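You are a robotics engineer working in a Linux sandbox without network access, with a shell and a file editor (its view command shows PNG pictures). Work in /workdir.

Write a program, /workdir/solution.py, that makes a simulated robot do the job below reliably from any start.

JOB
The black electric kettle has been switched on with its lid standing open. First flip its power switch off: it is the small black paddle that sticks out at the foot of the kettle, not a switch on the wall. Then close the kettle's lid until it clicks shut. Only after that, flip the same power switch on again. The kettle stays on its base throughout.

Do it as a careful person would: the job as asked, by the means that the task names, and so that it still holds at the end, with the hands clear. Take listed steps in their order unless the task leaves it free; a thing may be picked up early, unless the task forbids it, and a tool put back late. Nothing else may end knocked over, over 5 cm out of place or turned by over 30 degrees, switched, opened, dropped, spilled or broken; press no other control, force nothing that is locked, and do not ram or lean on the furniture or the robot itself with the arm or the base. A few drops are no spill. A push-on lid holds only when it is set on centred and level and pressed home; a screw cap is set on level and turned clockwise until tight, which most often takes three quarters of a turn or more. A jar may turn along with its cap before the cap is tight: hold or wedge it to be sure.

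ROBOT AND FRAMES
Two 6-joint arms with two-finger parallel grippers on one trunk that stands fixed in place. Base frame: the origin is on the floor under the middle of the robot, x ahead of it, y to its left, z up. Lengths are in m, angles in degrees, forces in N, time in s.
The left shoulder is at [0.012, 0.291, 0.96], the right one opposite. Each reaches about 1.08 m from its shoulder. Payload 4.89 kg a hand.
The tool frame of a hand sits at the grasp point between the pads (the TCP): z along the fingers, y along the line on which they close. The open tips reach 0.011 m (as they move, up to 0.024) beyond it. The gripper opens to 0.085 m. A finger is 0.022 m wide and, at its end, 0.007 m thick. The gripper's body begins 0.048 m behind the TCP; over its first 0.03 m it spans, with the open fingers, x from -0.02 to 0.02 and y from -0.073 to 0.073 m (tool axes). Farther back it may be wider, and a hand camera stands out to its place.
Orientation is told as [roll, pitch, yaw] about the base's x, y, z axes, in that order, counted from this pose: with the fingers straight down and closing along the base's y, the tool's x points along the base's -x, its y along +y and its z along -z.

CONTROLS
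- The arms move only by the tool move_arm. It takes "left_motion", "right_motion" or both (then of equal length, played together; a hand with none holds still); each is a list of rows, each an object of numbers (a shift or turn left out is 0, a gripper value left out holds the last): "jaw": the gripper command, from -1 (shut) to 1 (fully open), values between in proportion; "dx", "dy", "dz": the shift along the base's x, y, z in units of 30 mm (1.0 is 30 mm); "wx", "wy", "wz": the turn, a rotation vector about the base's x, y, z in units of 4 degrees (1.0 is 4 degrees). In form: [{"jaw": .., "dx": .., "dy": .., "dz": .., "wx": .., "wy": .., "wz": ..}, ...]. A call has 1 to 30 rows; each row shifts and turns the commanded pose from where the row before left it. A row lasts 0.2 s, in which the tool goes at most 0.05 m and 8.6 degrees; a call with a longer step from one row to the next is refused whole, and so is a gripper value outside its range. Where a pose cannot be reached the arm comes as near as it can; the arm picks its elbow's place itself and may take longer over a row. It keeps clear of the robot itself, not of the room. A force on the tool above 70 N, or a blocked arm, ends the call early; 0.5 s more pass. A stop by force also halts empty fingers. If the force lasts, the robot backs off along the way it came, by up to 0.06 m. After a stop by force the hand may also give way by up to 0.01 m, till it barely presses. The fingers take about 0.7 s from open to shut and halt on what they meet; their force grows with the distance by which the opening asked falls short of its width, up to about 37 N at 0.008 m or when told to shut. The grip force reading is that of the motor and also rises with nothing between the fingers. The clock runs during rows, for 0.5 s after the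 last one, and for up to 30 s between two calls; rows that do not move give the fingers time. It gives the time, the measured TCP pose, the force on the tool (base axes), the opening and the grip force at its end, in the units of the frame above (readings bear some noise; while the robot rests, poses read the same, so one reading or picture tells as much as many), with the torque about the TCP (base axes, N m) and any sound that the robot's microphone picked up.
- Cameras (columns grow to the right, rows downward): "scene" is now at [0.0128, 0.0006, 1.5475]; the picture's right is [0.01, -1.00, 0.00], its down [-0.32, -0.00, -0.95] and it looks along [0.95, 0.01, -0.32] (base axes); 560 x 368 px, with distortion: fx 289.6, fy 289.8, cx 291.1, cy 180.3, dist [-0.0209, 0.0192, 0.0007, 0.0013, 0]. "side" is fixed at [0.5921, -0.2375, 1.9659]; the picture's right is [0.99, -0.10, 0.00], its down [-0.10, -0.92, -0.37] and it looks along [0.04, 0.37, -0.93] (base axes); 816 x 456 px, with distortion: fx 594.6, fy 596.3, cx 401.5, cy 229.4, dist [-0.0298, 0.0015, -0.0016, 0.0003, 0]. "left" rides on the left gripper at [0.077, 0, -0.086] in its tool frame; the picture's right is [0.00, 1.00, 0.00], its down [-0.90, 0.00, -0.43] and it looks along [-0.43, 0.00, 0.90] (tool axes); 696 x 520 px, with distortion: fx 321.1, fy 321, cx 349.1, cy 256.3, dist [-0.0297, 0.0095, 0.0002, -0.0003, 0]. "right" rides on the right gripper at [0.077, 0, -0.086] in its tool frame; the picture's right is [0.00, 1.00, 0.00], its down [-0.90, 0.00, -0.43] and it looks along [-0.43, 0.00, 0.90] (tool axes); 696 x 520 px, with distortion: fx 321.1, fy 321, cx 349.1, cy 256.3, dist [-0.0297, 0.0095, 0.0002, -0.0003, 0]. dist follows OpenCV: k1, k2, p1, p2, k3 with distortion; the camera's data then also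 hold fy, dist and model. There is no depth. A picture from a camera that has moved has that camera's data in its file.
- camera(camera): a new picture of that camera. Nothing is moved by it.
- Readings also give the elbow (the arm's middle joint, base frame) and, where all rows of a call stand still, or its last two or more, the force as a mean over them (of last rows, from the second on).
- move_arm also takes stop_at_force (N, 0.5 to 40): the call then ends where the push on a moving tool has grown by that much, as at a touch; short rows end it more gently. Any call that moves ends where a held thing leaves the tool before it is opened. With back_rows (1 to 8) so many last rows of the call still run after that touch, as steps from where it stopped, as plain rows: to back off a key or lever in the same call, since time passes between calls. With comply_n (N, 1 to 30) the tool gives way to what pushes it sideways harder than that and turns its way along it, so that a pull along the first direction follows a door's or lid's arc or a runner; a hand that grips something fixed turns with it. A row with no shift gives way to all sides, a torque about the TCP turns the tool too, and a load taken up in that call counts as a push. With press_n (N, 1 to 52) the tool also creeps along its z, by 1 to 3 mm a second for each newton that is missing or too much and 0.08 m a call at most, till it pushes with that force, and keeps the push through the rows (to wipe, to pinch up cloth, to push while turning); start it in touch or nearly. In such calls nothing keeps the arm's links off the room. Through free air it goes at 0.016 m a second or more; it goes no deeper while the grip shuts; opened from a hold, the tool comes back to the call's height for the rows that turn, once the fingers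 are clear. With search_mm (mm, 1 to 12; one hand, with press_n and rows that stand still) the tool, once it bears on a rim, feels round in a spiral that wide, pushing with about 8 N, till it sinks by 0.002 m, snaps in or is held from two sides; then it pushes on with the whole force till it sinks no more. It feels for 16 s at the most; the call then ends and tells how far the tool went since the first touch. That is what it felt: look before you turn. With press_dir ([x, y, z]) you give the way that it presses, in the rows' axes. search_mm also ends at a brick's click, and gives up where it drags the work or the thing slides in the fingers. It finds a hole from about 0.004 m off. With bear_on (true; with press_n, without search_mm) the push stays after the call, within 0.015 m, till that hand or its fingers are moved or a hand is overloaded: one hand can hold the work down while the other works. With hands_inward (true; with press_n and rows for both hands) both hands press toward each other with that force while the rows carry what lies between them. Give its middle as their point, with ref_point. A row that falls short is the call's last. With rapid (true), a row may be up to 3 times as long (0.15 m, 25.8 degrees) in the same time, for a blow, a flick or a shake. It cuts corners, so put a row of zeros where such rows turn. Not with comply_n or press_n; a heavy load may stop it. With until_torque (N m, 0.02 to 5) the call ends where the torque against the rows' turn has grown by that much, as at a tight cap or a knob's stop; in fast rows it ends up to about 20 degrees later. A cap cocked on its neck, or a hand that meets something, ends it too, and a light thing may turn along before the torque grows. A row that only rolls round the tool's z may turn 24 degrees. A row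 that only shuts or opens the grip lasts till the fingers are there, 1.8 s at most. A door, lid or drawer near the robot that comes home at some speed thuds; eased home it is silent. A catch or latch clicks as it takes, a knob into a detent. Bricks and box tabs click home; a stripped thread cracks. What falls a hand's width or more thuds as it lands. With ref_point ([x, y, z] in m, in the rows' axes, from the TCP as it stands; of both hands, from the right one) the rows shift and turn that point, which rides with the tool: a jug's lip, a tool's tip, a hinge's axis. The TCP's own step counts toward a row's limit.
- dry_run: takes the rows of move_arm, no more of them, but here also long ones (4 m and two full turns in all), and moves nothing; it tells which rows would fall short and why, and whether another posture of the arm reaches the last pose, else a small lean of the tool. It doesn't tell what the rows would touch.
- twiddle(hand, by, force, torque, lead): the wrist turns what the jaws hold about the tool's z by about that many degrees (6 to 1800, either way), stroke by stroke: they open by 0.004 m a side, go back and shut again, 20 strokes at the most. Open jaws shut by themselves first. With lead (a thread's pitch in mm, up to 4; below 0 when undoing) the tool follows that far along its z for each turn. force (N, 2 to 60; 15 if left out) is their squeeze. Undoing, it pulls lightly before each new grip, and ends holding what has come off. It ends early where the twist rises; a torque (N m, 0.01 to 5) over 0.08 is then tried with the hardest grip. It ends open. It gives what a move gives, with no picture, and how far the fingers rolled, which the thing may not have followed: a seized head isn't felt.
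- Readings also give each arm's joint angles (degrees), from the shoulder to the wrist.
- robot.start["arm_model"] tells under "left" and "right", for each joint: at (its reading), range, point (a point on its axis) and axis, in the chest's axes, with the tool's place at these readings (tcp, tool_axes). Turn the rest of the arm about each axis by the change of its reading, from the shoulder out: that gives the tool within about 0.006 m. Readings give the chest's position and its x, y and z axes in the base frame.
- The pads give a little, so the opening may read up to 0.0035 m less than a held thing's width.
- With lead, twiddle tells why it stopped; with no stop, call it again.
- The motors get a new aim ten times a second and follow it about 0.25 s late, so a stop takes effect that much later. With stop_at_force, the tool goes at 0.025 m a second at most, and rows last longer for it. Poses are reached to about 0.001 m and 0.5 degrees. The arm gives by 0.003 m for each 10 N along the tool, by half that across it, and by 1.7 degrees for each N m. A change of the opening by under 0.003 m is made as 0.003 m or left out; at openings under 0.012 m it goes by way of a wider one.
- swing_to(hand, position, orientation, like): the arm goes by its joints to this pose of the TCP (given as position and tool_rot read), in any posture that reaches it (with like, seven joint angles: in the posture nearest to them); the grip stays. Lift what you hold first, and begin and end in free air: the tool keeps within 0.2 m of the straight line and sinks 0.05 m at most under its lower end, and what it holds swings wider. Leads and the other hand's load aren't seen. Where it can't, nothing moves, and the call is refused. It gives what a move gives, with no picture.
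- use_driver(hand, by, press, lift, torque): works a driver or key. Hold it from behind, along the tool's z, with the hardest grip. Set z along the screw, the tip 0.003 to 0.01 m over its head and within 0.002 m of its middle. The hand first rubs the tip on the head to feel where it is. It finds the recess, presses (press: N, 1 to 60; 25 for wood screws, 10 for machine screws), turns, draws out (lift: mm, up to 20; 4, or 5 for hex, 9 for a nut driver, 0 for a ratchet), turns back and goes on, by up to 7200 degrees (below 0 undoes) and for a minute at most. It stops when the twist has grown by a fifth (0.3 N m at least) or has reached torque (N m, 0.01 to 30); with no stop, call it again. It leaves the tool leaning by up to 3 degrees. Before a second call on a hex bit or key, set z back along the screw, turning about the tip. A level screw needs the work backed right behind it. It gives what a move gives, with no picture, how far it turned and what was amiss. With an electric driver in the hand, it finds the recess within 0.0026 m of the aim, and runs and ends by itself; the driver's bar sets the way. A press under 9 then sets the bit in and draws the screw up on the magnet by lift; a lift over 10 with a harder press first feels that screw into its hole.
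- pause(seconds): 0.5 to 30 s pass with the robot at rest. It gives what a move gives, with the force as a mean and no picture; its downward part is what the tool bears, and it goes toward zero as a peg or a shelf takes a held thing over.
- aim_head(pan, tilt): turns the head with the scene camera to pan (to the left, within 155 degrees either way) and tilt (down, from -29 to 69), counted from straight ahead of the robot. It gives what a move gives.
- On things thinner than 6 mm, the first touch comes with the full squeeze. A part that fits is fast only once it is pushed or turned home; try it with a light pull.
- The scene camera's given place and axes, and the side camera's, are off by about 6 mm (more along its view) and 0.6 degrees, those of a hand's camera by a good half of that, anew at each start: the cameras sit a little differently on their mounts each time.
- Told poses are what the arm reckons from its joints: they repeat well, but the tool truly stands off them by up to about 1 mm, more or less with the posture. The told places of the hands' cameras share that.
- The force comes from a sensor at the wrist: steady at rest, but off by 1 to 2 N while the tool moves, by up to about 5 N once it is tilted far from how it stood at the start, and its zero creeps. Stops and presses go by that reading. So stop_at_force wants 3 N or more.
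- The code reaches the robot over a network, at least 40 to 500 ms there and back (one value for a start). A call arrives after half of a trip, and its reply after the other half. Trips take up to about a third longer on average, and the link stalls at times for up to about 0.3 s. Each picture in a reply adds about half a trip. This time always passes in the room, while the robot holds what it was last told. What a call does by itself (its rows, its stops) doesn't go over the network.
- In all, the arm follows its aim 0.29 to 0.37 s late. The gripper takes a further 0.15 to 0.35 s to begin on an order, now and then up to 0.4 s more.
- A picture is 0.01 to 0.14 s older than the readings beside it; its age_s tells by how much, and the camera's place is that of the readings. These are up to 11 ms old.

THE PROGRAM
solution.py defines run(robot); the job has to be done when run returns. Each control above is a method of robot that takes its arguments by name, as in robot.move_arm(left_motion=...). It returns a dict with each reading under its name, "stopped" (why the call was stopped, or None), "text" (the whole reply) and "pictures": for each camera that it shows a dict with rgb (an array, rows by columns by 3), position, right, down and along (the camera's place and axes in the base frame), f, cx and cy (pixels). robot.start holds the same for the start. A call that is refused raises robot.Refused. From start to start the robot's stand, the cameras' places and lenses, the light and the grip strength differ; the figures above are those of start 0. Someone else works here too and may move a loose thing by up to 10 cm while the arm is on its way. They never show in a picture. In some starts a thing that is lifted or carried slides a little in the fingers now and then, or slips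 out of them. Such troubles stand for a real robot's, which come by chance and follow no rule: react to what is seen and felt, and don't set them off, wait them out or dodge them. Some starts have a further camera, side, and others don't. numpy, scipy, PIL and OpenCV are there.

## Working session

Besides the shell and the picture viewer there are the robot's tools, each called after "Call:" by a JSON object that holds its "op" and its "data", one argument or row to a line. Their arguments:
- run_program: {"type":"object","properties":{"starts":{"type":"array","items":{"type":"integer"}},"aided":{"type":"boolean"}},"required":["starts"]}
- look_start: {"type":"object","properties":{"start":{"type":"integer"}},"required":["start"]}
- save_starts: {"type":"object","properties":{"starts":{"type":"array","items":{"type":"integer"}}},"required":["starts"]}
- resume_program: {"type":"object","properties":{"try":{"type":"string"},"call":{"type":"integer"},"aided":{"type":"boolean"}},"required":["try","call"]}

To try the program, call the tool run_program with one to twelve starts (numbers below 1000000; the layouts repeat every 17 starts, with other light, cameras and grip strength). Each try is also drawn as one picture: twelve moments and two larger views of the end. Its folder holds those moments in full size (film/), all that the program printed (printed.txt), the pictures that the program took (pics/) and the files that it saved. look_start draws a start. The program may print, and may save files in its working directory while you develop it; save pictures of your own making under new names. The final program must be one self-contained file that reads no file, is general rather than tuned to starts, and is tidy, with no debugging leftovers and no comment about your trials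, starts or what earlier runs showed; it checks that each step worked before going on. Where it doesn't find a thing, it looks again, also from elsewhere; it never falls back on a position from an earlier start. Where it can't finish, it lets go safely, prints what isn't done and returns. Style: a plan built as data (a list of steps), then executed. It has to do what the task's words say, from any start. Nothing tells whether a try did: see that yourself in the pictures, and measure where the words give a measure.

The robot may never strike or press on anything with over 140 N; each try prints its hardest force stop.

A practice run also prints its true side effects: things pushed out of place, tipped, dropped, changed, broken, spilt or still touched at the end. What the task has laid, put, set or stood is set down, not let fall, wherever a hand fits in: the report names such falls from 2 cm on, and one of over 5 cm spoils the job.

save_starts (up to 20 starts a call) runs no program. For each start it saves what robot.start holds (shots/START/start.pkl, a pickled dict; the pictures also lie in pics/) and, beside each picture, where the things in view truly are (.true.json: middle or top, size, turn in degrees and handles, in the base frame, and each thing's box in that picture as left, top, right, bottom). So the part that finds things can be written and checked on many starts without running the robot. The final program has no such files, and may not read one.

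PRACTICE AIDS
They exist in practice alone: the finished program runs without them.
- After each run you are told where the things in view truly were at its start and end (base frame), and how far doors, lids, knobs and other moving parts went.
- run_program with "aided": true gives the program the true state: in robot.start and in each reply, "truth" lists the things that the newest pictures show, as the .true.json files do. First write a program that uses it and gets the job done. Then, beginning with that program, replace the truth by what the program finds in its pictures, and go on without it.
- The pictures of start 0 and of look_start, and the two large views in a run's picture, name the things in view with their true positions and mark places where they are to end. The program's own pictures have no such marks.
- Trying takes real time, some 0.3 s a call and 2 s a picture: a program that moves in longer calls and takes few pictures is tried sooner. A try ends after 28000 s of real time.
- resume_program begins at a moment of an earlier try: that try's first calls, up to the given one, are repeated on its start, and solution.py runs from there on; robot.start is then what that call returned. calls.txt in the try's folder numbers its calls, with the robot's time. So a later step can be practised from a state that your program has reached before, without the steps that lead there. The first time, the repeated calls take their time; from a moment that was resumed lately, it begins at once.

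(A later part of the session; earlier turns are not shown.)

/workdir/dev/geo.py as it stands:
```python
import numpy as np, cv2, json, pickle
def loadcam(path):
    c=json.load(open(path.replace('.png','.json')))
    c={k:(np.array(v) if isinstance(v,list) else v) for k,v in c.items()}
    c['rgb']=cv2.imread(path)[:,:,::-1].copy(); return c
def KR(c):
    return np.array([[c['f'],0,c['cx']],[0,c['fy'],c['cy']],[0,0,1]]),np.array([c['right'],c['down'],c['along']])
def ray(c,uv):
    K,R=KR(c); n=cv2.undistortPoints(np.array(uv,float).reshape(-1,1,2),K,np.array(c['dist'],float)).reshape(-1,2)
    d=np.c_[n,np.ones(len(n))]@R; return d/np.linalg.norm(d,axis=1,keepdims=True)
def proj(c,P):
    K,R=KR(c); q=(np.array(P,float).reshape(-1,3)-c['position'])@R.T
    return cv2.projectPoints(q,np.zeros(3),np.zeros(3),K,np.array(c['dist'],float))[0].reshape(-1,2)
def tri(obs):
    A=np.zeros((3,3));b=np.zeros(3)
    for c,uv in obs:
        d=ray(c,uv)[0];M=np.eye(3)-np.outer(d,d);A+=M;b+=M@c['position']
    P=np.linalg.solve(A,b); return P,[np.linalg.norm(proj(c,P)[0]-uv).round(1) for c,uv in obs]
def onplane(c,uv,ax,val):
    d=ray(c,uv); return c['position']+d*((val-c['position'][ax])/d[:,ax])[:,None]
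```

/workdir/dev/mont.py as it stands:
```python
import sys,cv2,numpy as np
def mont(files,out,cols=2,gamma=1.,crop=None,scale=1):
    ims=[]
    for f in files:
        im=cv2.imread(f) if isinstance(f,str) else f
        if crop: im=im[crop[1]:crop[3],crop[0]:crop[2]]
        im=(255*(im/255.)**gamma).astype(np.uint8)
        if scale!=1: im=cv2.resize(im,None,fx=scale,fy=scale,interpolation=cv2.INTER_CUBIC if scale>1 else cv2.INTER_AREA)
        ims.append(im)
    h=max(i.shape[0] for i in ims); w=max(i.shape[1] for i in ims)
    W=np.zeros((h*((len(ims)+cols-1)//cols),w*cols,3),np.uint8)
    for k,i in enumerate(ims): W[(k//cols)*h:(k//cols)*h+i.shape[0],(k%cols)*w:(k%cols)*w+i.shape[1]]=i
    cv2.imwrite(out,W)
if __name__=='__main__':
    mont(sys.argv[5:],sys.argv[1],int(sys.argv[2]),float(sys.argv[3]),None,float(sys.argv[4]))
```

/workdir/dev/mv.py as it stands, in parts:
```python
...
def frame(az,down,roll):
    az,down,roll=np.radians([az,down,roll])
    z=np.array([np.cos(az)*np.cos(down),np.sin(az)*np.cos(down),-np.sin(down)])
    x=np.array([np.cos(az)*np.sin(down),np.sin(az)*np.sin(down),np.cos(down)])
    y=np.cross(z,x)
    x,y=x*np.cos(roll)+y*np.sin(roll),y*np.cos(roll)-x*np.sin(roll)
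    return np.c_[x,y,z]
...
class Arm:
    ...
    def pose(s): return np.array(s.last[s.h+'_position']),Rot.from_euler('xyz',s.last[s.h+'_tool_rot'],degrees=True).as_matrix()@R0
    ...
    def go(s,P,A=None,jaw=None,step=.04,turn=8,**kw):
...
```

View /workdir/pics/m3.png

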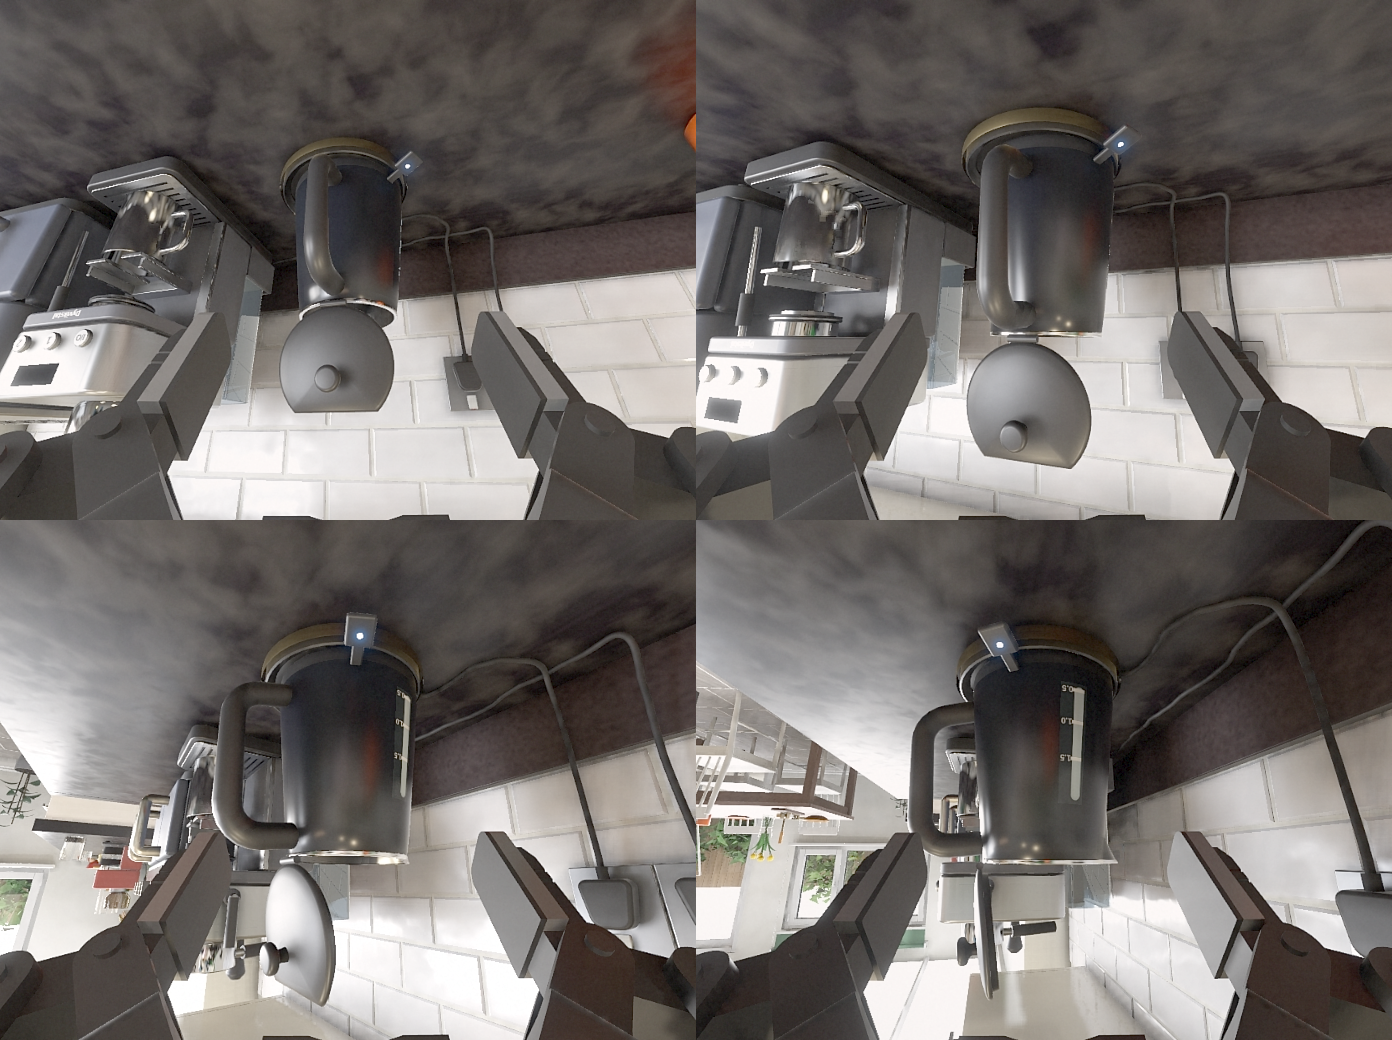

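View /workdir/pics/m4.png

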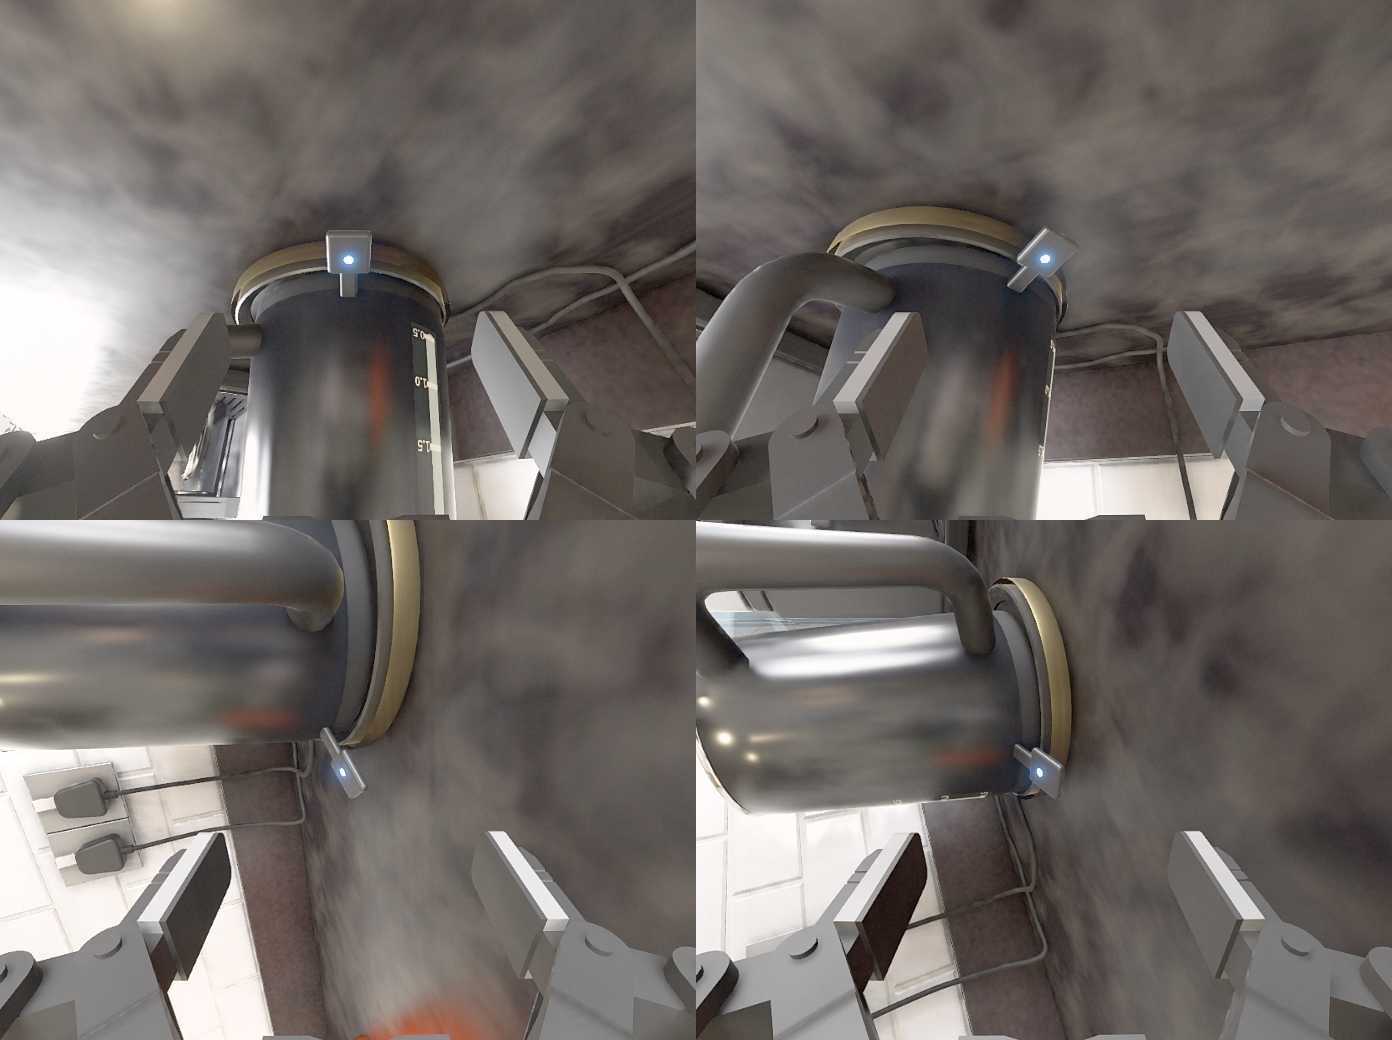

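```bash
cd /workdir/dev; python3 - <<'E'
from geo import *
from mont import mont
import glob
np.set_printoptions(precision=4,suppress=True,linewidth=200)
fs=sorted(glob.glob('../runs/004_start0/pics/*left.png'))[1:]
C=[loadcam(f) for f in fs]
lamp=[(407,166),(1120-696,145),(360,636-520),(1000-696,645-520),(348,259),(1045-696,259),(342,772-520),(1040-696,772-520)]
ims=[]
L=[]
for c,(u,v) in zip(C,lamp):
    g=c['rgb'].astype(float).sum(2)[v-6:v+7,u-6:u+7]; w=np.clip(g-g.max()*.7,0,None); yy,xx=np.mgrid[-6:7,-6:7]
    L.append((u+(w*xx).sum()/w.sum(),v+(w*yy).sum()/w.sum()))
    im=c['rgb'][v-45:v+45,u-45:u+45,::-1]
    ims.append(cv2.resize(im,None,fx=4,fy=4,interpolation=cv2.INTER_CUBIC))
print(np.array(L)); print(tri(list(zip(C,L))))
mont(ims,'../pics/m5.png',4,0.7)
print('lid corner -y',tri([(C[0],(295,411)),(C[1],(1001-696,458))]))
print('lid corner +y',tri([(C[0],(379,410)),(C[1],(1073-696,468)),(C[2],(325,1005-520)),(C[3],(991-696,998-520))]))
print('knob',tri([(C[0],(326,378)),(C[1],(1012-696,436)),(C[2],(264,958-520)),(C[3],(958-696,952-520))]))
E
```

```text
[[407.2095 165.8601]
 [424.1498 144.0311]
 [359.4532 115.4382]
 [303.3851 124.3584]
 [348.0512 259.6107]
 [348.7392 258.6053]
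 [342.0897 251.8509]
 [343.1403 251.9377]]
(array([0.8536, 0.0228, 0.9394]), [np.float64(2.3), np.float64(3.6), np.float64(4.1), np.float64(3.7), np.float64(3.6), np.float64(3.0), np.float64(6.6), np.float64(5.9)])
lid corner -y (array([ 0.8553, -0.105 ,  1.2296]), [np.float64(8.2), np.float64(8.8)])
lid corner +y (array([ 0.8579, -0.0297,  1.2298]), [np.float64(1.3), np.float64(0.5), np.float64(1.6), np.float64(0.2)])
knob (array([ 0.8265, -0.0724,  1.2032]), [np.float64(0.3), np.float64(1.7), np.float64(0.8), np.float64(1.6)])
```

View /workdir/pics/m5.png

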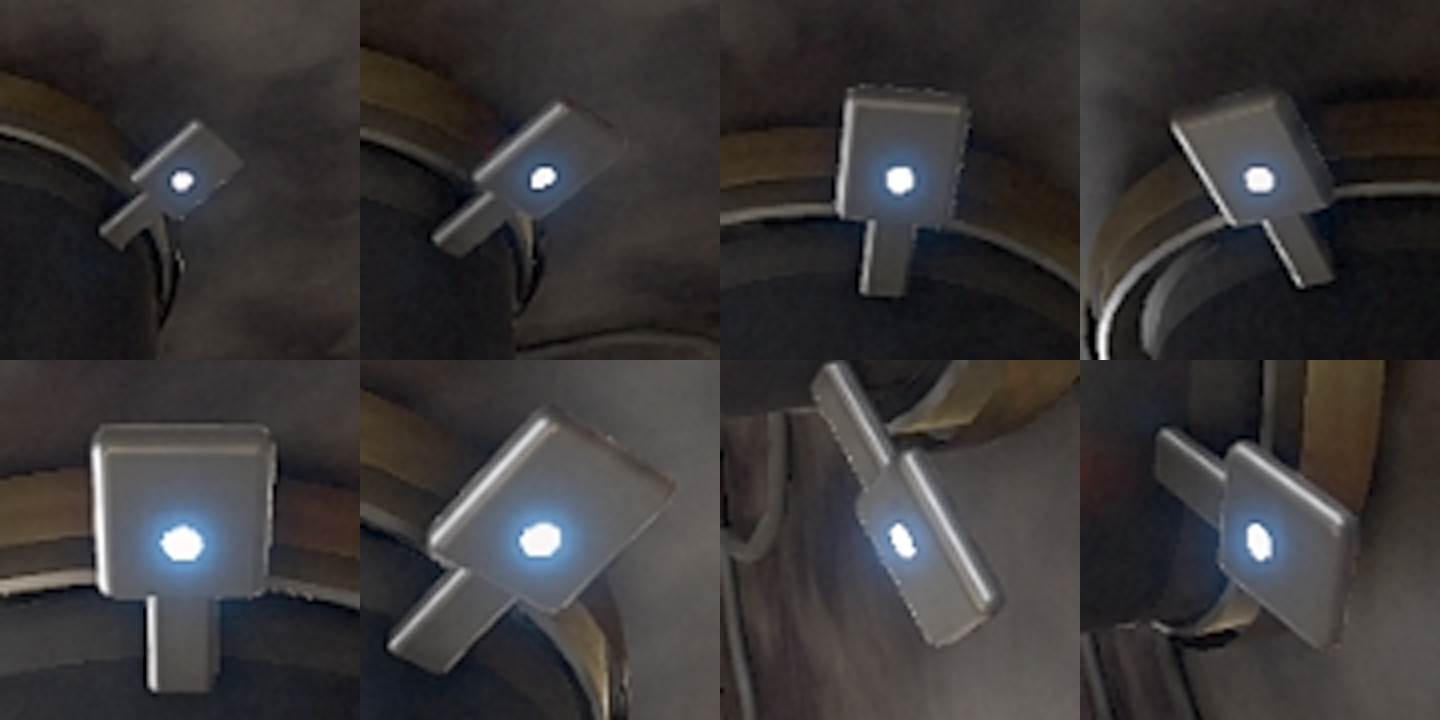

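```bash
cd /workdir; cat > dev/ex2.py <<'E'
def tr(r):
    return {t['name']:t for t in r['truth']} if isinstance(r['truth'],list) else {t['name']:t for t in r['truth']['things']}
def step(L,d,n=3,**kw):
    row=dict(zip(['dx','dy','dz'],map(float,np.array(d)/.03)))
    r=L.last=L.r.move_arm(left_motion=[row]+[{}]*n,**kw); t=tr(r)
    extra=[x for x in r['text'].split('\n') if not x.startswith(('left','right','chest','head','clock'))]
    print(r['left_position'],r['left_force'],r['left_torque'],'sw',t.get('kettle switch',{}).get('now'),t.get('kettle switch',{}).get('pivot'),'lid',t.get('kettle lid',{}).get('now'),t.get('kettle lid',{}).get('pivot'),r['stopped'],extra)
    return r
def run(robot):
    L=Arm(robot,'left')
    robot.aim_head(pan=-5,tilt=30)
    t=tr(robot.camera(camera='scene'))
    pv=np.array(t['kettle switch']['pivot']); u=np.array([-.5,.866,0]); Z=np.array([0,0,1.])
    A=frame(-60,45,90)
    def tip(r,z): return np.r_[(pv+u*r)[:2],z]-A[:,2]*.024
    L.go([.6,.15,1.15],frame(-30,60,140),jaw=-1)
    L.go(tip(.10,1.0),A)
    L.go(tip(.08,.93),A); robot.camera(camera='left')
    step(L,[0,0,0])
    r=L.go(tip(.08,.895),A,stop_at_force=4,step=.003); print(r['text'])
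    step(L,[0,0,0])
    p=L.pose()[0]; print('tip z',(p+A[:,2]*.024))
    step(L,[0,0,.005])
    robot.camera(camera='left')
    for i in range(8): step(L,-u*.004)
    robot.camera(camera='left')
    for i in range(22):
        r=step(L,Z*.001+0)
        if i%4==3: robot.camera(camera='left')
        if r['left_force'][2]<-8: break
    robot.camera(camera='left')
    step(L,-Z*.005);step(L,u*.04)
    robot.camera(camera='left')
E
cat dev/mv.py dev/ex2.py > solution.py
```

```text
(no output)
```

Call:
{"op": "run_program", "data": {
  "starts": [0],
  "aided": true
}}

```text
start 0: the program ran to its end; ended at 61 s after 51 calls; force stops 0; side effects: none; picture: runs/005_start0/film.png
truly, at the start (base frame, m): kettle switch middle [0.854, 0.024, 0.94], turned to 14.0 degrees (shut 0.0, open 14.0); kettle lid middle [0.853, -0.074, 1.183], turned to 81.9 degrees (shut 0.0, open 82.0)
truly, at the end (base frame, m): kettle switch middle [0.858, 0.016, 0.939], turned to 14.0 degrees (shut 0.0, open 14.0); kettle lid middle [0.858, -0.08, 1.182], turned to 81.9 degrees (shut 0.0, open 82.0); electric kettle middle [0.879, -0.08, 1.024], turned 179.0 degrees; kettle base middle [0.905, -0.079, 0.921], turned 90.0 degrees; kettle cord middle [1.07, 0.051, 0.974]; espresso machine cord middle [1.098, -0.017, 0.949]; orange canister middle [0.9, 0.418, 0.971], turned -76.0 degrees; wooden canister lid middle [0.9, 0.418, 1.034], turned -90.0 degrees; kettle plug middle [1.12, 0.072, 1.166], turned -90.0 degrees; espresso machine plug middle [1.12, 0.146, 1.166], turned -90.0 degrees; pan top drawer middle [0.769, 0.391, 0.744], slid to 0.0 (shut 0.0, open 0.445); brew head clamp lever middle [0.855, -0.263, 1.182], turned to 0.0 degrees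 (shut 0.0, open 80.0); steel frothing jug middle [0.836, -0.333, 0.993], turned -90.0 degrees; orange canister middle [0.9, 0.517, 0.971], turned -76.0 degrees
truly, parts that move: kettle switch turns from 0 (shut) to 14 (open) degrees: 14 at the start, 13.2 to 14 on the way, 14 at the end; kettle lid turns from 0 (shut) to 82 (open) degrees: 81.9 at the start, 81.8 to 81.9 on the way, 81.9 at the end; brew head clamp lever turns from 0 (shut) to 80 (open) degrees: 0 at the start, 0 to 0 on the way, 0 at the end; pan top drawer slides from 0 (shut) to 445 (open) mm: 0 at the start, 0 to 0 on the way, 0 at the end; brew head seal slides from 0 (shut) to 12 (open) mm: 0 at the start, 0 to 0 on the way, 0 at the end
 [0.09, -0.08, 0.14] sw 13.6 [0.876, -0.016, 0.948] lid 81.9 [0.849, -0.078, 1.125] None []
[0.84, 0.0477, 0.9418] [-2.3, 1.4, -2.3] [0.05, -0.07, 0.13] sw 13.7 [0.876, -0.016, 0.948] lid 81.9 [0.85, -0.078, 1.125] None []
[0.8405, 0.0475, 0.942] [-3.3, 2.8, -3.1] [0.07, -0.06, 0.13] sw 13.6 [0.876, -0.016, 0.948] lid 81.9 [0.849, -0.079, 1.125] None []
[0.8402, 0.0471, 0.9431] [-3.0, 2.4, -3.7] [0.08, -0.09, 0.16] sw 13.4 [0.876, -0.017, 0.948] lid 81.9 [0.849, -0.079, 1.125] None []
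[0.8403, 0.0473, 0.9451] [-1.4, -0.8, -0.4] [0.06, -0.11, 0.2] sw 14.0 [0.876, -0.017, 0.948] lid 81.9 [0.849, -0.079, 1.125] None []
[0.8401, 0.0474, 0.9461] [-1.4, -0.8, -0.2] [0.05, -0.09, 0.2] sw 14.0 [0.876, -0.017, 0.948] lid 81.9 [0.849, -0.079, 1.125] None []
[0.8402, 0.0472, 0.9471] [-1.4, -0.6, -0.4] [0.01, -0.11, 0.18] sw 14.0 [0.876, -0.017, 0.948] lid 81.9 [0.849, -0.079, 1.125] None []
[0.8402, 0.0474, 0.9481] [-1.4, -0.5, -0.4] [0.02, -0.11, 0.19] sw 14.0 [0.876, -0.017, 0.948] lid 81.9 [0.849, -0.079, 1.125] None []
[0.8403, 0.0473, 0.9492] [-1.4, -0.8, -0.3] [0.04, -0.1, 0.2] sw 14.0 [0.876, -0.017, 0.948] lid 81.9 [0.849, -0.079, 1.125] None []
[0.8401, 0.0474, 0.95] [-1.3, -0.2, -0.7] [0.03, -0.1, 0.16] sw 13.9 [0.876, -0.017, 0.948] lid 81.9 [0.849, -0.079, 1.125] None []
[0.8408, 0.0472, 0.9505] [-1.4, 1.4, -1.2] [0.06, -0.14, 0.21] sw 14.0 [0.876, -0.017, 0.948] lid 81.9 [0.849, -0.079, 1.125] None []
[0.8404, 0.0469, 0.9521] [-1.6, -0.8, -0.6] [0.04, -0.14, 0.2] sw 14.0 [0.876, -0.017, 0.948] lid 81.9 [0.849, -0.079, 1.125] None []
[0.8405, 0.0471, 0.9528] [-1.5, -0.7, -0.7] [0.02, -0.15, 0.21] sw 14.0 [0.876, -0.017, 0.948] lid 81.9 [0.849, -0.079, 1.125] None []
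[0.8406, 0.047, 0.954] [-1.7, -0.6, -0.6] [0.03, -0.15, 0.22] sw 14.0 [0.876, -0.017, 0.948] lid 81.9 [0.849, -0.079, 1.125] None []
[0.8406, 0.0469, 0.9548] [-1.3, -0.9, -0.3] [0.07, -0.1, 0.18] sw 14.0 [0.876, -0.017, 0.948] lid 81.9 [0.849, -0.079, 1.125] None []
[0.8406, 0.0472, 0.9559] [-1.0, -0.8, -0.5] [0.05, -0.08, 0.16] sw 14.0 [0.876, -0.017, 0.948] lid 81.9 [0.849, -0.079, 1.125] None []
[0.8406, 0.047, 0.9569] [-1.3, -0.7, -0.7] [0.01, -0.13, 0.16] sw 14.0 [0.876, -0.017, 0.948] lid 81.9 [0.849, -0.079, 1.125] None []
[0.8408, 0.047, 0.9525] [-1.2, -0.8, -0.3] [0.05, -0.1, 0.19] sw 14.0 [0.876, -0.017, 0.948] lid 81.9 [0.849, -0.079, 1.125] None []
[0.8206, 0.0817, 0.9516] [-1.4, -0.6, -0.3] [0.04, -0.11, 0.19] sw 14.0 [0.876, -0.017, 0.948] lid 81.9 [0.849, -0.079, 1.125] None []
```

```bash
cd /workdir; head -60 runs/005_start0/printed.txt | cut -c1-220; f=($(ls runs/005_start0/pics/*left.png)); echo ${#f[@]}; python3 dev/mont.py pics/m3.png 2 0.6 1 ${f[@]:1:4}
```

```text
go [0.6  0.15 1.15] -> [0.599, 0.1508, 1.1498] [-20.3, -22.5, 14.0] F [-0.3, -0.4, -0.3] q [9.5, -1.3, 0.0, 102.0, 129.0, 80.0, 22.0] w 0.0 None [] []
go [0.8145 0.0923 1.017 ] -> [0.8153, 0.0916, 1.0167] [-44.9, 0.0, 29.9] F [-1.6, -0.4, 0.2] q [3.9, 34.5, 0.0, 81.3, 144.9, 54.0, 43.5] w 0.0 None [] []
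go [0.8245 0.075  0.947 ] -> [0.8251, 0.0753, 0.9464] [-45.0, 0.0, 30.0] F [-0.9, -0.3, 0.1] q [5.2, 41.0, 0.0, 82.0, 153.0, 54.7, 44.9] w 0.0 None [] []
[0.8251, 0.0755, 0.9466] [-1.1, -0.1, 0.0] [0.01, -0.05, 0.18] sw 14.0 [0.873, -0.009, 0.949] lid 81.9 [0.845, -0.073, 1.125] None []
go [0.8245 0.075  0.912 ] -> [0.8248, 0.0755, 0.93] [-45.0, 0.0, 30.0] F [-1.3, -0.5, 0.6] q [5.2, 42.2, 0.0, 82.6, 154.8, 54.7, 45.0] w 0.0 stopped in row 8 (left hand): the force on the tool changed by as much as was a
clock: 10.4
left_position: [0.8248, 0.0755, 0.93]
left_tool_rot: [-45.0, 0.0, 30.0]
left_force: [-1.3, -0.5, 0.6]
left_torque: [0.03, -0.06, 0.18]
left_width: 0.0
left_finger_force: 28.3
left_joint angles: [5.2, 42.2, 0.0, 82.6, 154.8, 54.7, 45.0]
left_elbow: [0.344, 0.387, 1.2752]
right_position: [0.344, -0.179, 1.313]
right_tool_rot: [0.0, 0.0, 0.0]
right_force: [-0.2, -0.6, -1.1]
right_torque: [0.08, -0.03, -0.03]
right_width: 0.0851
right_finger_force: 0.0
right_joint angles: [19.2, -13.6, 0.0, 76.0, 62.4, 90.0, 19.2]
right_elbow: [-0.0368, -0.4461, 1.3731]
left joints allow a turn about the tool's z of: [220.0, -130.0]
chest position: [0.0001, -0.0001, 0.9602]
chest axes: [[1.0, 0.0, 0.0], [0.0, 1.0, 0.0], [0.0, 0.0, 1.0]]
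head pan, tilt: [-4.9, 29.9]
stopped in row 8 (left hand): the force on the tool changed by as much as was asked; the commanded pose now lies on the row's line, as far along as the tool got
[0.8248, 0.0755, 0.93] [-1.1, -0.7, 0.2] [0.06, -0.05, 0.18] sw 14.0 [0.873, -0.009, 0.949] lid 81.9 [0.845, -0.073, 1.125] None []
tip z [0.83328528 0.06080306 0.91302944]
[0.8248, 0.0755, 0.9351] [-1.1, -0.8, -0.5] [0.04, -0.08, 0.18] sw 14.0 [0.873, -0.009, 0.949] lid 81.9 [0.845, -0.073, 1.125] None []
[0.8264, 0.0722, 0.9352] [-1.2, -0.1, -0.3] [-0.02, -0.09, 0.14] sw 14.0 [0.873, -0.009, 0.949] lid 81.9 [0.845, -0.073, 1.125] None []
[0.8287, 0.0675, 0.9353] [-1.2, -0.2, -0.1] [0.0, -0.06, 0.15] sw 14.0 [0.873, -0.009, 0.949] lid 81.9 [0.845, -0.073, 1.125] None []
[0.8302, 0.0644, 0.9355] [-0.9, -0.1, -0.4] [-0.03, -0.05, 0.12] sw 14.0 [0.873, -0.009, 0.949] lid 81.9 [0.845, -0.073, 1.125] None []
[0.8324, 0.0609, 0.9344] [-1.3, -0.3, -0.1] [0.01, -0.07, 0.15] sw 14.0 [0.873, -0.009, 0.949] lid 81.9 [0.845, -0.073, 1.125] None []
[0.8347, 0.0578, 0.9347] [-1.5, -0.6, -0.1] [0.03, -0.09, 0.19] sw 14.0 [0.873, -0.009, 0.949] lid 81.9 [0.845, -0.073, 1.125] None []
[0.8365, 0.0542, 0.9348] [-1.7, -0.5, -0.1] [0.05, -0.12, 0.2] sw 14.0 [0.873, -0.009, 0.949] lid 81.9 [0.845, -0.073, 1.125] None []
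[0.8381, 0.0517, 0.935] [-3.4, 3.5, -1.4] [0.03, -0.06, 0.14] sw 14.0 [0.873, -0.01, 0.949] lid 81.9 [0.846, -0.073, 1.125] None []
[0.8399, 0.0495, 0.934] [-5.4, 5.8, -1.9] [-0.04, -0.12, 0.15] sw 14.0 [0.875, -0.012, 0.948] lid 81.8 [0.848, -0.075, 1.125] None []
[0.84, 0.0494, 0.9342] [-4.5, 5.3, -3.0] [0.02, -0.09, 0.15] sw 13.9 [0.875, -0.012, 0.948] lid 81.8 [0.848, -0.075, 1.125] None []
[0.8401, 0.0492, 0.9344] [-4.6, 5.5, -3.3] [0.01, -0.11, 0.15] sw 13.8 [0.875, -0.012, 0.949] lid 81.8 [0.848, -0.075, 1.125] None []
[0.8405, 0.0488, 0.9353] [-4.0, 5.6, -5.1] [0.01, -0.09, 0.13] sw 13.4 [0.875, -0.013, 0.949] lid 81.8 [0.849, -0.076, 1.125] None []
[0.8397, 0.0484, 0.9362] [-3.3, 4.1, -5.2] [0.11, -0.09, 0.17] sw 13.2 [0.875, -0.013, 0.949] lid 81.8 [0.849, -0.077, 1.126] None []
[0.8405, 0.0475, 0.9397] [-3.2, 1.2, -2.3] [0.11, -0.08, 0.14] sw 13.6 [0.876, -0.016, 0.948] lid 81.9 [0.849, -0.078, 1.125] None []
[0.8404, 0.0472, 0.9402] [-2.1, 2.0, -3.0] [0.09, -0.08, 0.14] sw 13.6 [0.876, -0.016, 0.948] lid 81.9 [0.849, -0.078, 1.125] None []
[0.84, 0.0477, 0.9418] [-2.3, 1.4, -2.3] [0.05, -0.07, 0.13] sw 13.7 [0.876, -0.016, 0.948] lid 81.9 [0.85, -0.078, 1.125] None []
[0.8405, 0.0475, 0.942] [-3.3, 2.8, -3.1] [0.07, -0.06, 0.13] sw 13.6 [0.876, -0.016, 0.948] lid 81.9 [0.849, -0.079, 1.125] None []
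[0.8402, 0.0471, 0.9431] [-3.0, 2.4, -3.7] [0.08, -0.09, 0.16] sw 13.4 [0.876, -0.017, 0.948] lid 81.9 [0.849, -0.079, 1.125] None []
[0.8403, 0.0473, 0.9451] [-1.4, -0.8, -0.4] [0.06, -0.11, 0.2] sw 14.0 [0.876, -0.017, 0.948] lid 81.9 [0.849, -0.079, 1.125] None []
[0.8401, 0.0474, 0.9461] [-1.4, -0.8, -0.2] [0.05, -0.09, 0.2] sw 14.0 [0.876, -0.017, 0.948] lid 81.9 [0.849, -0.079, 1.125] None []
[0.8402, 0.0472, 0.9471] [-1.4, -0.6, -0.4] [0.01, -0.11, 0.18] sw 14.0 [0.876, -0.017, 0.948] lid 81.9 [0.849, -0.079, 1.125] None []
[0.8402, 0.0474, 0.9481] [-1.4, -0.5, -0.4] [0.02, -0.11, 0.19] sw 14.0 [0.876, -0.017, 0.948] lid 81.9 [0.849, -0.079, 1.125] None []
[0.8403, 0.0473, 0.9492] [-1.4, -0.8, -0.3] [0.04, -0.1, 0.2] sw 14.0 [0.876, -0.017, 0.948] lid 81.9 [0.849, -0.079, 1.125] None []
[0.8401, 0.0474, 0.95] [-1.3, -0.2, -0.7] [0.03, -0.1, 0.16] sw 13.9 [0.876, -0.017, 0.948] lid 81.9 [0.849, -0.079, 1.125] None []
[0.8408, 0.0472, 0.9505] [-1.4, 1.4, -1.2] [0.06, -0.14, 0.21] sw 14.0 [0.876, -0.017, 0.948] lid 81.9 [0.849, -0.079, 1.125] None []
[0.8404, 0.0469, 0.9521] [-1.6, -0.8, -0.6] [0.04, -0.14, 0.2] sw 14.0 [0.876, -0.017, 0.948] lid 81.9 [0.849, -0.079, 1.125] None []
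[0.8405, 0.0471, 0.9528] [-1.5, -0.7, -0.7] [0.02, -0.15, 0.21] sw 14.0 [0.876, -0.017, 0.948] lid 81.9 [0.849, -0.079, 1.125] None []
[0.8406, 0.047, 0.954] [-1.7, -0.6, -0.6] [0.03, -0.15, 0.22] sw 14.0 [0.876, -0.017, 0.948] lid 81.9 [0.849, -0.079, 1.125] None []
[0.8406, 0.0469, 0.9548] [-1.3, -0.9, -0.3] [0.07, -0.1, 0.18] sw 14.0 [0.876, -0.017, 0.948] lid 81.9 [0.849, -0.079, 1.125] None []
[0.8406, 0.0472, 0.9559] [-1.0, -0.8, -0.5] [0.05, -0.08, 0.16] sw 14.0 [0.876, -0.017, 0.948] lid 81.9 [0.849, -0.079, 1.125] None []
[0.8406, 0.047, 0.9569] [-1.3, -0.7, -0.7] [0.01, -0.13, 0.16] sw 14.0 [0.876, -0.017, 0.948] lid 81.9 [0.849, -0.079, 1.125] None []
11
```

View /workdir/pics/m3.png

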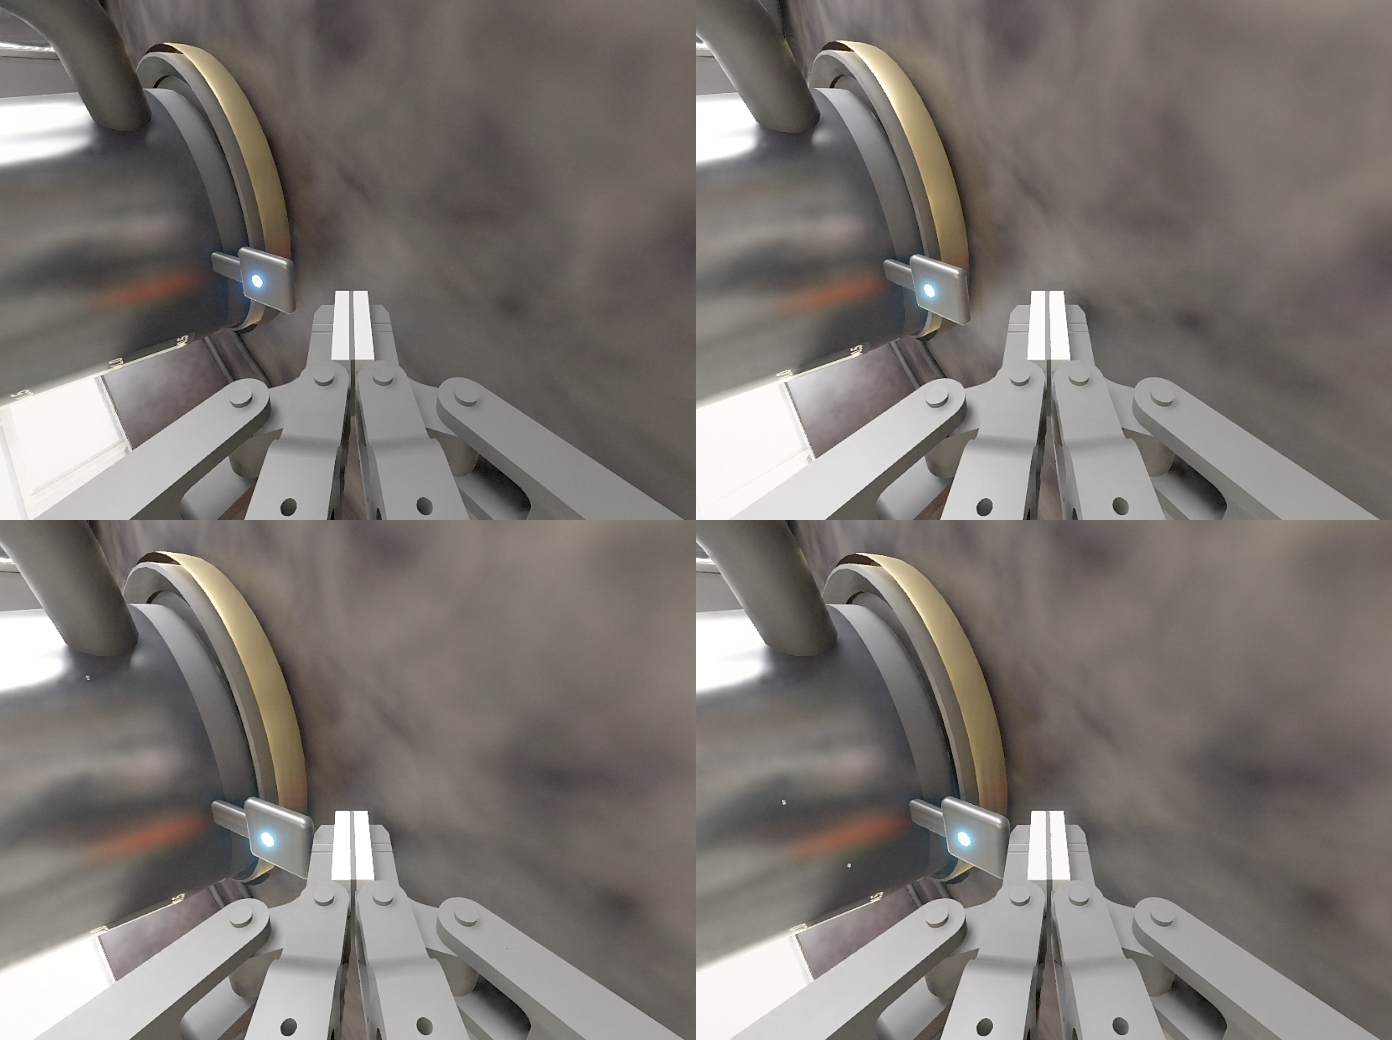

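View /workdir/runs/005_start0/film.png

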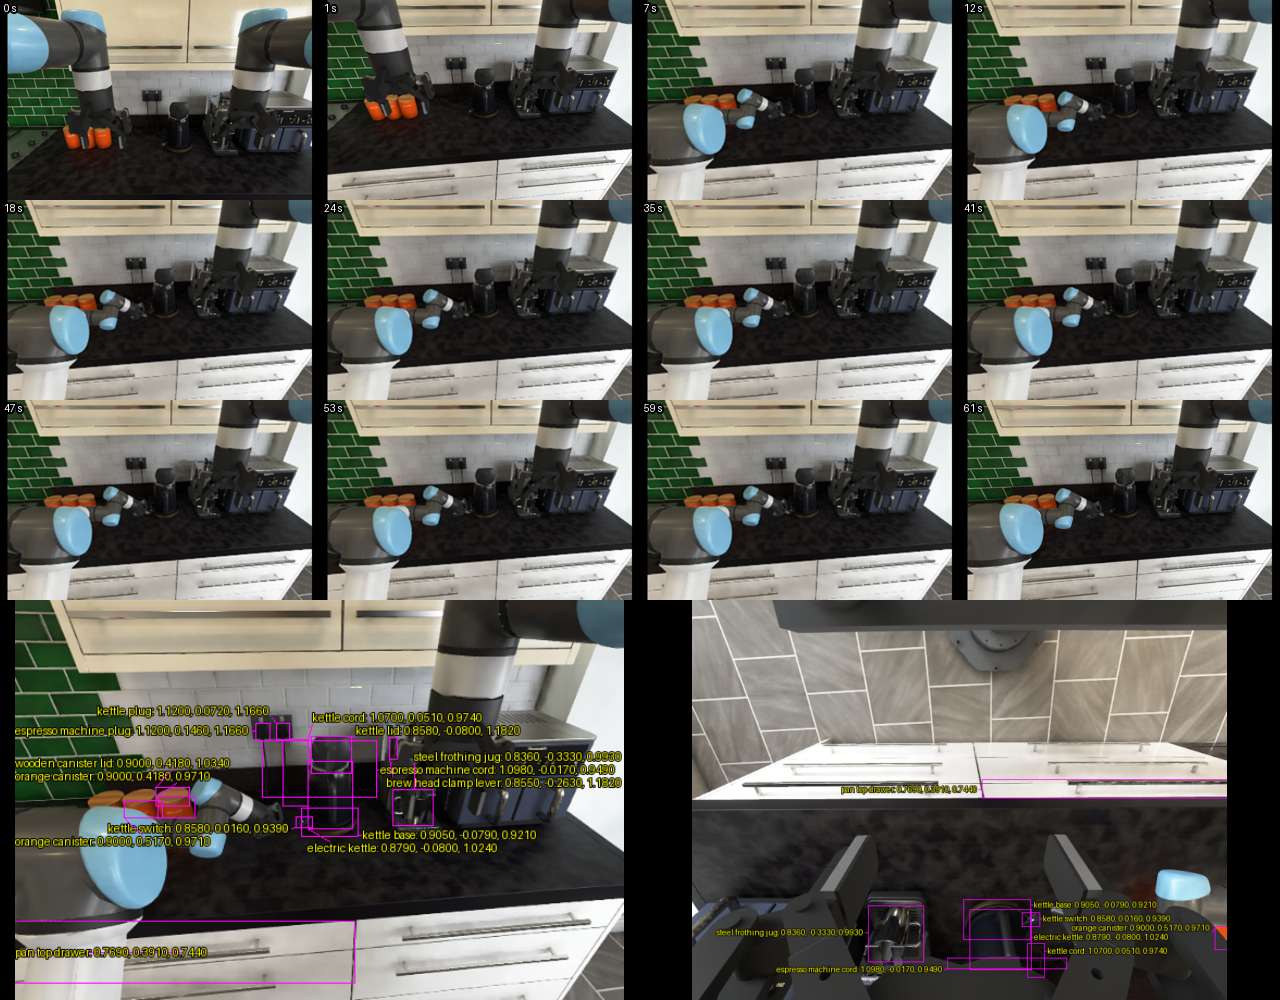

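```bash
cd /workdir; cat > dev/exlib.py <<'E'
def tr(r):
    return {t['name']:t for t in r['truth']} if isinstance(r['truth'],list) else {t['name']:t for t in r['truth']['things']}
def step(L,d=(0,0,0),w=(0,0,0),jaw=None,n=3,k=1,**kw):
    row=dict(zip(['dx','dy','dz','wx','wy','wz'],map(float,np.r_[np.array(d)/.03,np.array(w)/4]/k)))
    if jaw is not None: row['jaw']=jaw
    r=L.last=L.r.move_arm(left_motion=[row]*k+[{}]*n,**kw); t=tr(r) if 'truth' in r else {}
    extra=[x for x in r['text'].split('\n') if not x.startswith(('left','right','chest','head','clock'))]
    print(r['left_position'],r['left_tool_rot'],'F',r['left_force'],'T',r['left_torque'],r['left_width'],r['left_finger_force'],'sw',t.get('kettle switch',{}).get('now'),t.get('kettle switch',{}).get('pivot'),'lid',t.get('kettle lid',{}).get('now'),t.get('kettle lid',{}).get('pivot'),extra,[k for k in r if 'sound' in k])
    return r
E
cat > dev/ex3.py <<'E'
def run(robot):
    L=Arm(robot,'left')
    robot.aim_head(pan=-5,tilt=30)
    t=tr(robot.camera(camera='scene'))
    pv=np.array(t['kettle switch']['pivot']); u=np.array([-.5,.866,0]); Z=np.array([0,0,1.]); ax=np.cross(u,Z)
    A=frame(-60,55,180)
    g=pv+.044*(u*np.cos(.244)-Z*np.sin(.244))
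    P=g-A[:,2]*.010
    L.go([.6,.15,1.15],frame(-30,60,180),jaw=.1)
    L.go(P-A[:,2]*.06,A);step(L); robot.camera(camera='left')
    L.go(P,A,stop_at_force=5,step=.005);step(L); robot.camera(camera='left')
    step(L,jaw=-.3); step(L,jaw=-1); robot.camera(camera='left')
    for i in range(16):
        r=step(L,w=ax*1,ref_point=list(pv-L.pose()[0]))
        if i%4==3: robot.camera(camera='left')
    step(L,jaw=.1); robot.camera(camera='left')
    L.go(P-A[:,2]*.06,A);step(L); robot.camera(camera='left')
E
cat dev/mv.py dev/exlib.py dev/ex3.py > solution.py
```

```text
(no output)
```

Call:
{"op": "run_program", "data": {
  "starts": [0],
  "aided": true
}}

```text
start 0: the program ran to its end; ended at 44 s after 37 calls; force stops 0; side effects: none; picture: runs/006_start0/film.png
truly, at the start (base frame, m): kettle switch middle [0.854, 0.024, 0.94], turned to 14.0 degrees (shut 0.0, open 14.0); kettle lid middle [0.853, -0.074, 1.183], turned to 81.9 degrees (shut 0.0, open 82.0)
truly, at the end (base frame, m): kettle switch middle [0.853, 0.024, 0.949], turned to 0.0 degrees (shut 0.0, open 14.0); kettle lid middle [0.853, -0.074, 1.183], turned to 81.8 degrees (shut 0.0, open 82.0); electric kettle middle [0.876, -0.073, 1.024], turned 180.0 degrees; kettle base middle [0.905, -0.078, 0.921], turned 90.0 degrees; kettle cord middle [1.07, 0.051, 0.974]; espresso machine cord middle [1.098, -0.017, 0.949]; kettle plug middle [1.12, 0.072, 1.166], turned -90.0 degrees; espresso machine plug middle [1.12, 0.146, 1.166], turned -90.0 degrees; kettle socket switch middle [1.129, 0.072, 1.204], turned to 14.0 degrees (shut 0.0, open 14.0); orange canister middle [0.9, 0.418, 0.971], turned -76.0 degrees; wooden canister lid middle [0.9, 0.418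, 1.034], turned -90.0 degrees; espresso machine socket switch middle [1.129, 0.146, 1.204], turned to 14.0 degrees (shut 0.0, open 14.0); brew head clamp lever middle [0.855, -0.263, 1.182], turned to 0.0 degrees (shut 0.0, open 80.0); steel frothing jug middle [0.836, -0.333, 0.993], turned -90.0 degrees; pan top drawer middle [0.769, 0.391, 0.744], slid to 0.0 (shut 0.0, open 0.445); brew head seal middle [0.84, -0.353, 1.103], slid to 0.0 (shut 0.0, open 0.012)
truly, parts that move: kettle switch turns from 0 (shut) to 14 (open) degrees: 14 at the start, 0 to 14 on the way, 0 at the end; kettle lid turns from 0 (shut) to 82 (open) degrees: 81.9 at the start, 81.8 to 81.9 on the way, 81.8 at the end; espresso machine socket switch turns from 0 (shut) to 14 (open) degrees: 14 at the start, 14 to 14 on the way, 14 at the end; brew head clamp lever turns from 0 (shut) to 80 (open) degrees: 0 at the start, 0 to 0 on the way, 0 at the end; pan top drawer slides from 0 (shut) to 445 (open) mm: 0 at the start, 0 to 0 on the way, 0 at the end; brew head seal slides from 0 (shut) to 12 (open) mm: 0 at the start, 0 to 0 on the way, 0 at the end; kettle socket switch turns from 0 (shut) to 14 (open) degrees: 14 at the start, 14 to 14 on the way, 14 at the end
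 []
[0.8486, 0.0321, 0.9504] [-0.1, -30.0, -59.7] F [-1.6, 0.2, -2.0] T [0.01, -0.03, 0.1] 0.026 36.8 sw 9.6 [0.873, -0.01, 0.949] lid 81.9 [0.846, -0.074, 1.125] [] []
[0.8484, 0.0321, 0.9513] [-0.1, -28.9, -59.7] F [-1.8, 0.5, -1.7] T [0.12, -0.16, 0.05] 0.026 36.6 sw 8.3 [0.873, -0.01, 0.949] lid 81.9 [0.846, -0.074, 1.125] [] []
[0.8486, 0.0318, 0.9521] [0.0, -27.7, -59.8] F [-0.1, 0.0, -2.1] T [0.04, -0.14, 0.18] 0.026 37.0 sw 7.1 [0.873, -0.01, 0.949] lid 81.9 [0.845, -0.074, 1.125] [] []
[0.8486, 0.0317, 0.9529] [0.0, -26.8, -59.8] F [-1.6, 0.1, -0.3] T [0.17, -0.29, -0.02] 0.026 36.9 sw 6.1 [0.873, -0.01, 0.949] lid 81.9 [0.845, -0.074, 1.125] [] []
[0.8485, 0.032, 0.9535] [0.0, -25.7, -59.8] F [-1.8, 0.3, -0.6] T [0.17, -0.22, -0.01] 0.026 37.0 sw 4.8 [0.873, -0.01, 0.949] lid 81.9 [0.845, -0.073, 1.125] [] []
[0.8485, 0.0319, 0.9544] [0.0, -24.7, -59.8] F [-0.9, -0.2, -1.6] T [0.14, -0.06, 0.07] 0.026 36.9 sw 3.9 [0.873, -0.01, 0.949] lid 81.9 [0.845, -0.073, 1.125] [] []
[0.8485, 0.0316, 0.9556] [0.0, -23.3, -59.7] F [-0.2, 0.0, -2.3] T [0.22, 0.05, 0.03] 0.026 36.9 sw 2.3 [0.873, -0.01, 0.949] lid 81.9 [0.845, -0.073, 1.125] [] []
[0.8485, 0.0313, 0.9566] [0.0, -22.2, -59.7] F [1.3, -0.8, -2.0] T [0.29, -0.02, 0.09] 0.026 36.9 sw 1.3 [0.872, -0.01, 0.949] lid 81.9 [0.845, -0.073, 1.125] [] []
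[0.8485, 0.0314, 0.9571] [0.0, -21.5, -59.8] F [-1.2, -0.9, -1.9] T [0.22, 0.0, 0.06] 0.0256 37.1 sw 0.5 [0.872, -0.01, 0.949] lid 81.9 [0.845, -0.073, 1.125] ['heard: click'] []
[0.8488, 0.0311, 0.9581] [0.0, -20.7, -59.8] F [0.3, -0.8, -1.6] T [0.26, -0.34, 0.07] 0.0256 36.7 sw 0.0 [0.873, -0.01, 0.949] lid 81.9 [0.845, -0.074, 1.125] [] []
[0.8489, 0.0312, 0.9587] [-0.1, -20.4, -59.8] F [-2.0, -2.8, -1.4] T [-0.31, -0.15, 0.05] 0.0256 37.3 sw -0.0 [0.873, -0.01, 0.949] lid 81.9 [0.846, -0.074, 1.125] [] []
[0.8493, 0.0312, 0.9593] [-0.1, -19.4, -60.0] F [-1.6, -2.9, -2.9] T [-0.38, -0.28, 0.0] 0.0256 37.2 sw -0.0 [0.873, -0.01, 0.95] lid 81.9 [0.847, -0.075, 1.126] [] []
[0.8491, 0.0316, 0.9601] [-0.2, -18.7, -60.0] F [-0.8, -0.2, -0.3] T [0.03, -0.1, 0.05] 0.0467 0.0 sw 0.0 [0.873, -0.01, 0.949] lid 81.8 [0.846, -0.073, 1.125] [] []
go [0.8316 0.0627 0.9957] -> [0.8314, 0.0631, 0.9959] [0.5, -35.1, -60.1] F [-1.5, -0.7, -0.7] q [8.3, 39.1, 0.0, 71.2, 134.2, 63.5, -46.0] w 0.0467 None [] []
[0.8314, 0.063, 0.9956] [0.4, -35.0, -60.1] F [-1.4, -0.9, -0.6] T [0.05, -0.15, 0.17] 0.0467 0.0 sw 0.0 [0.873, -0.01, 0.949] lid 81.8 [0.846, -0.073, 1.125] [] []
```

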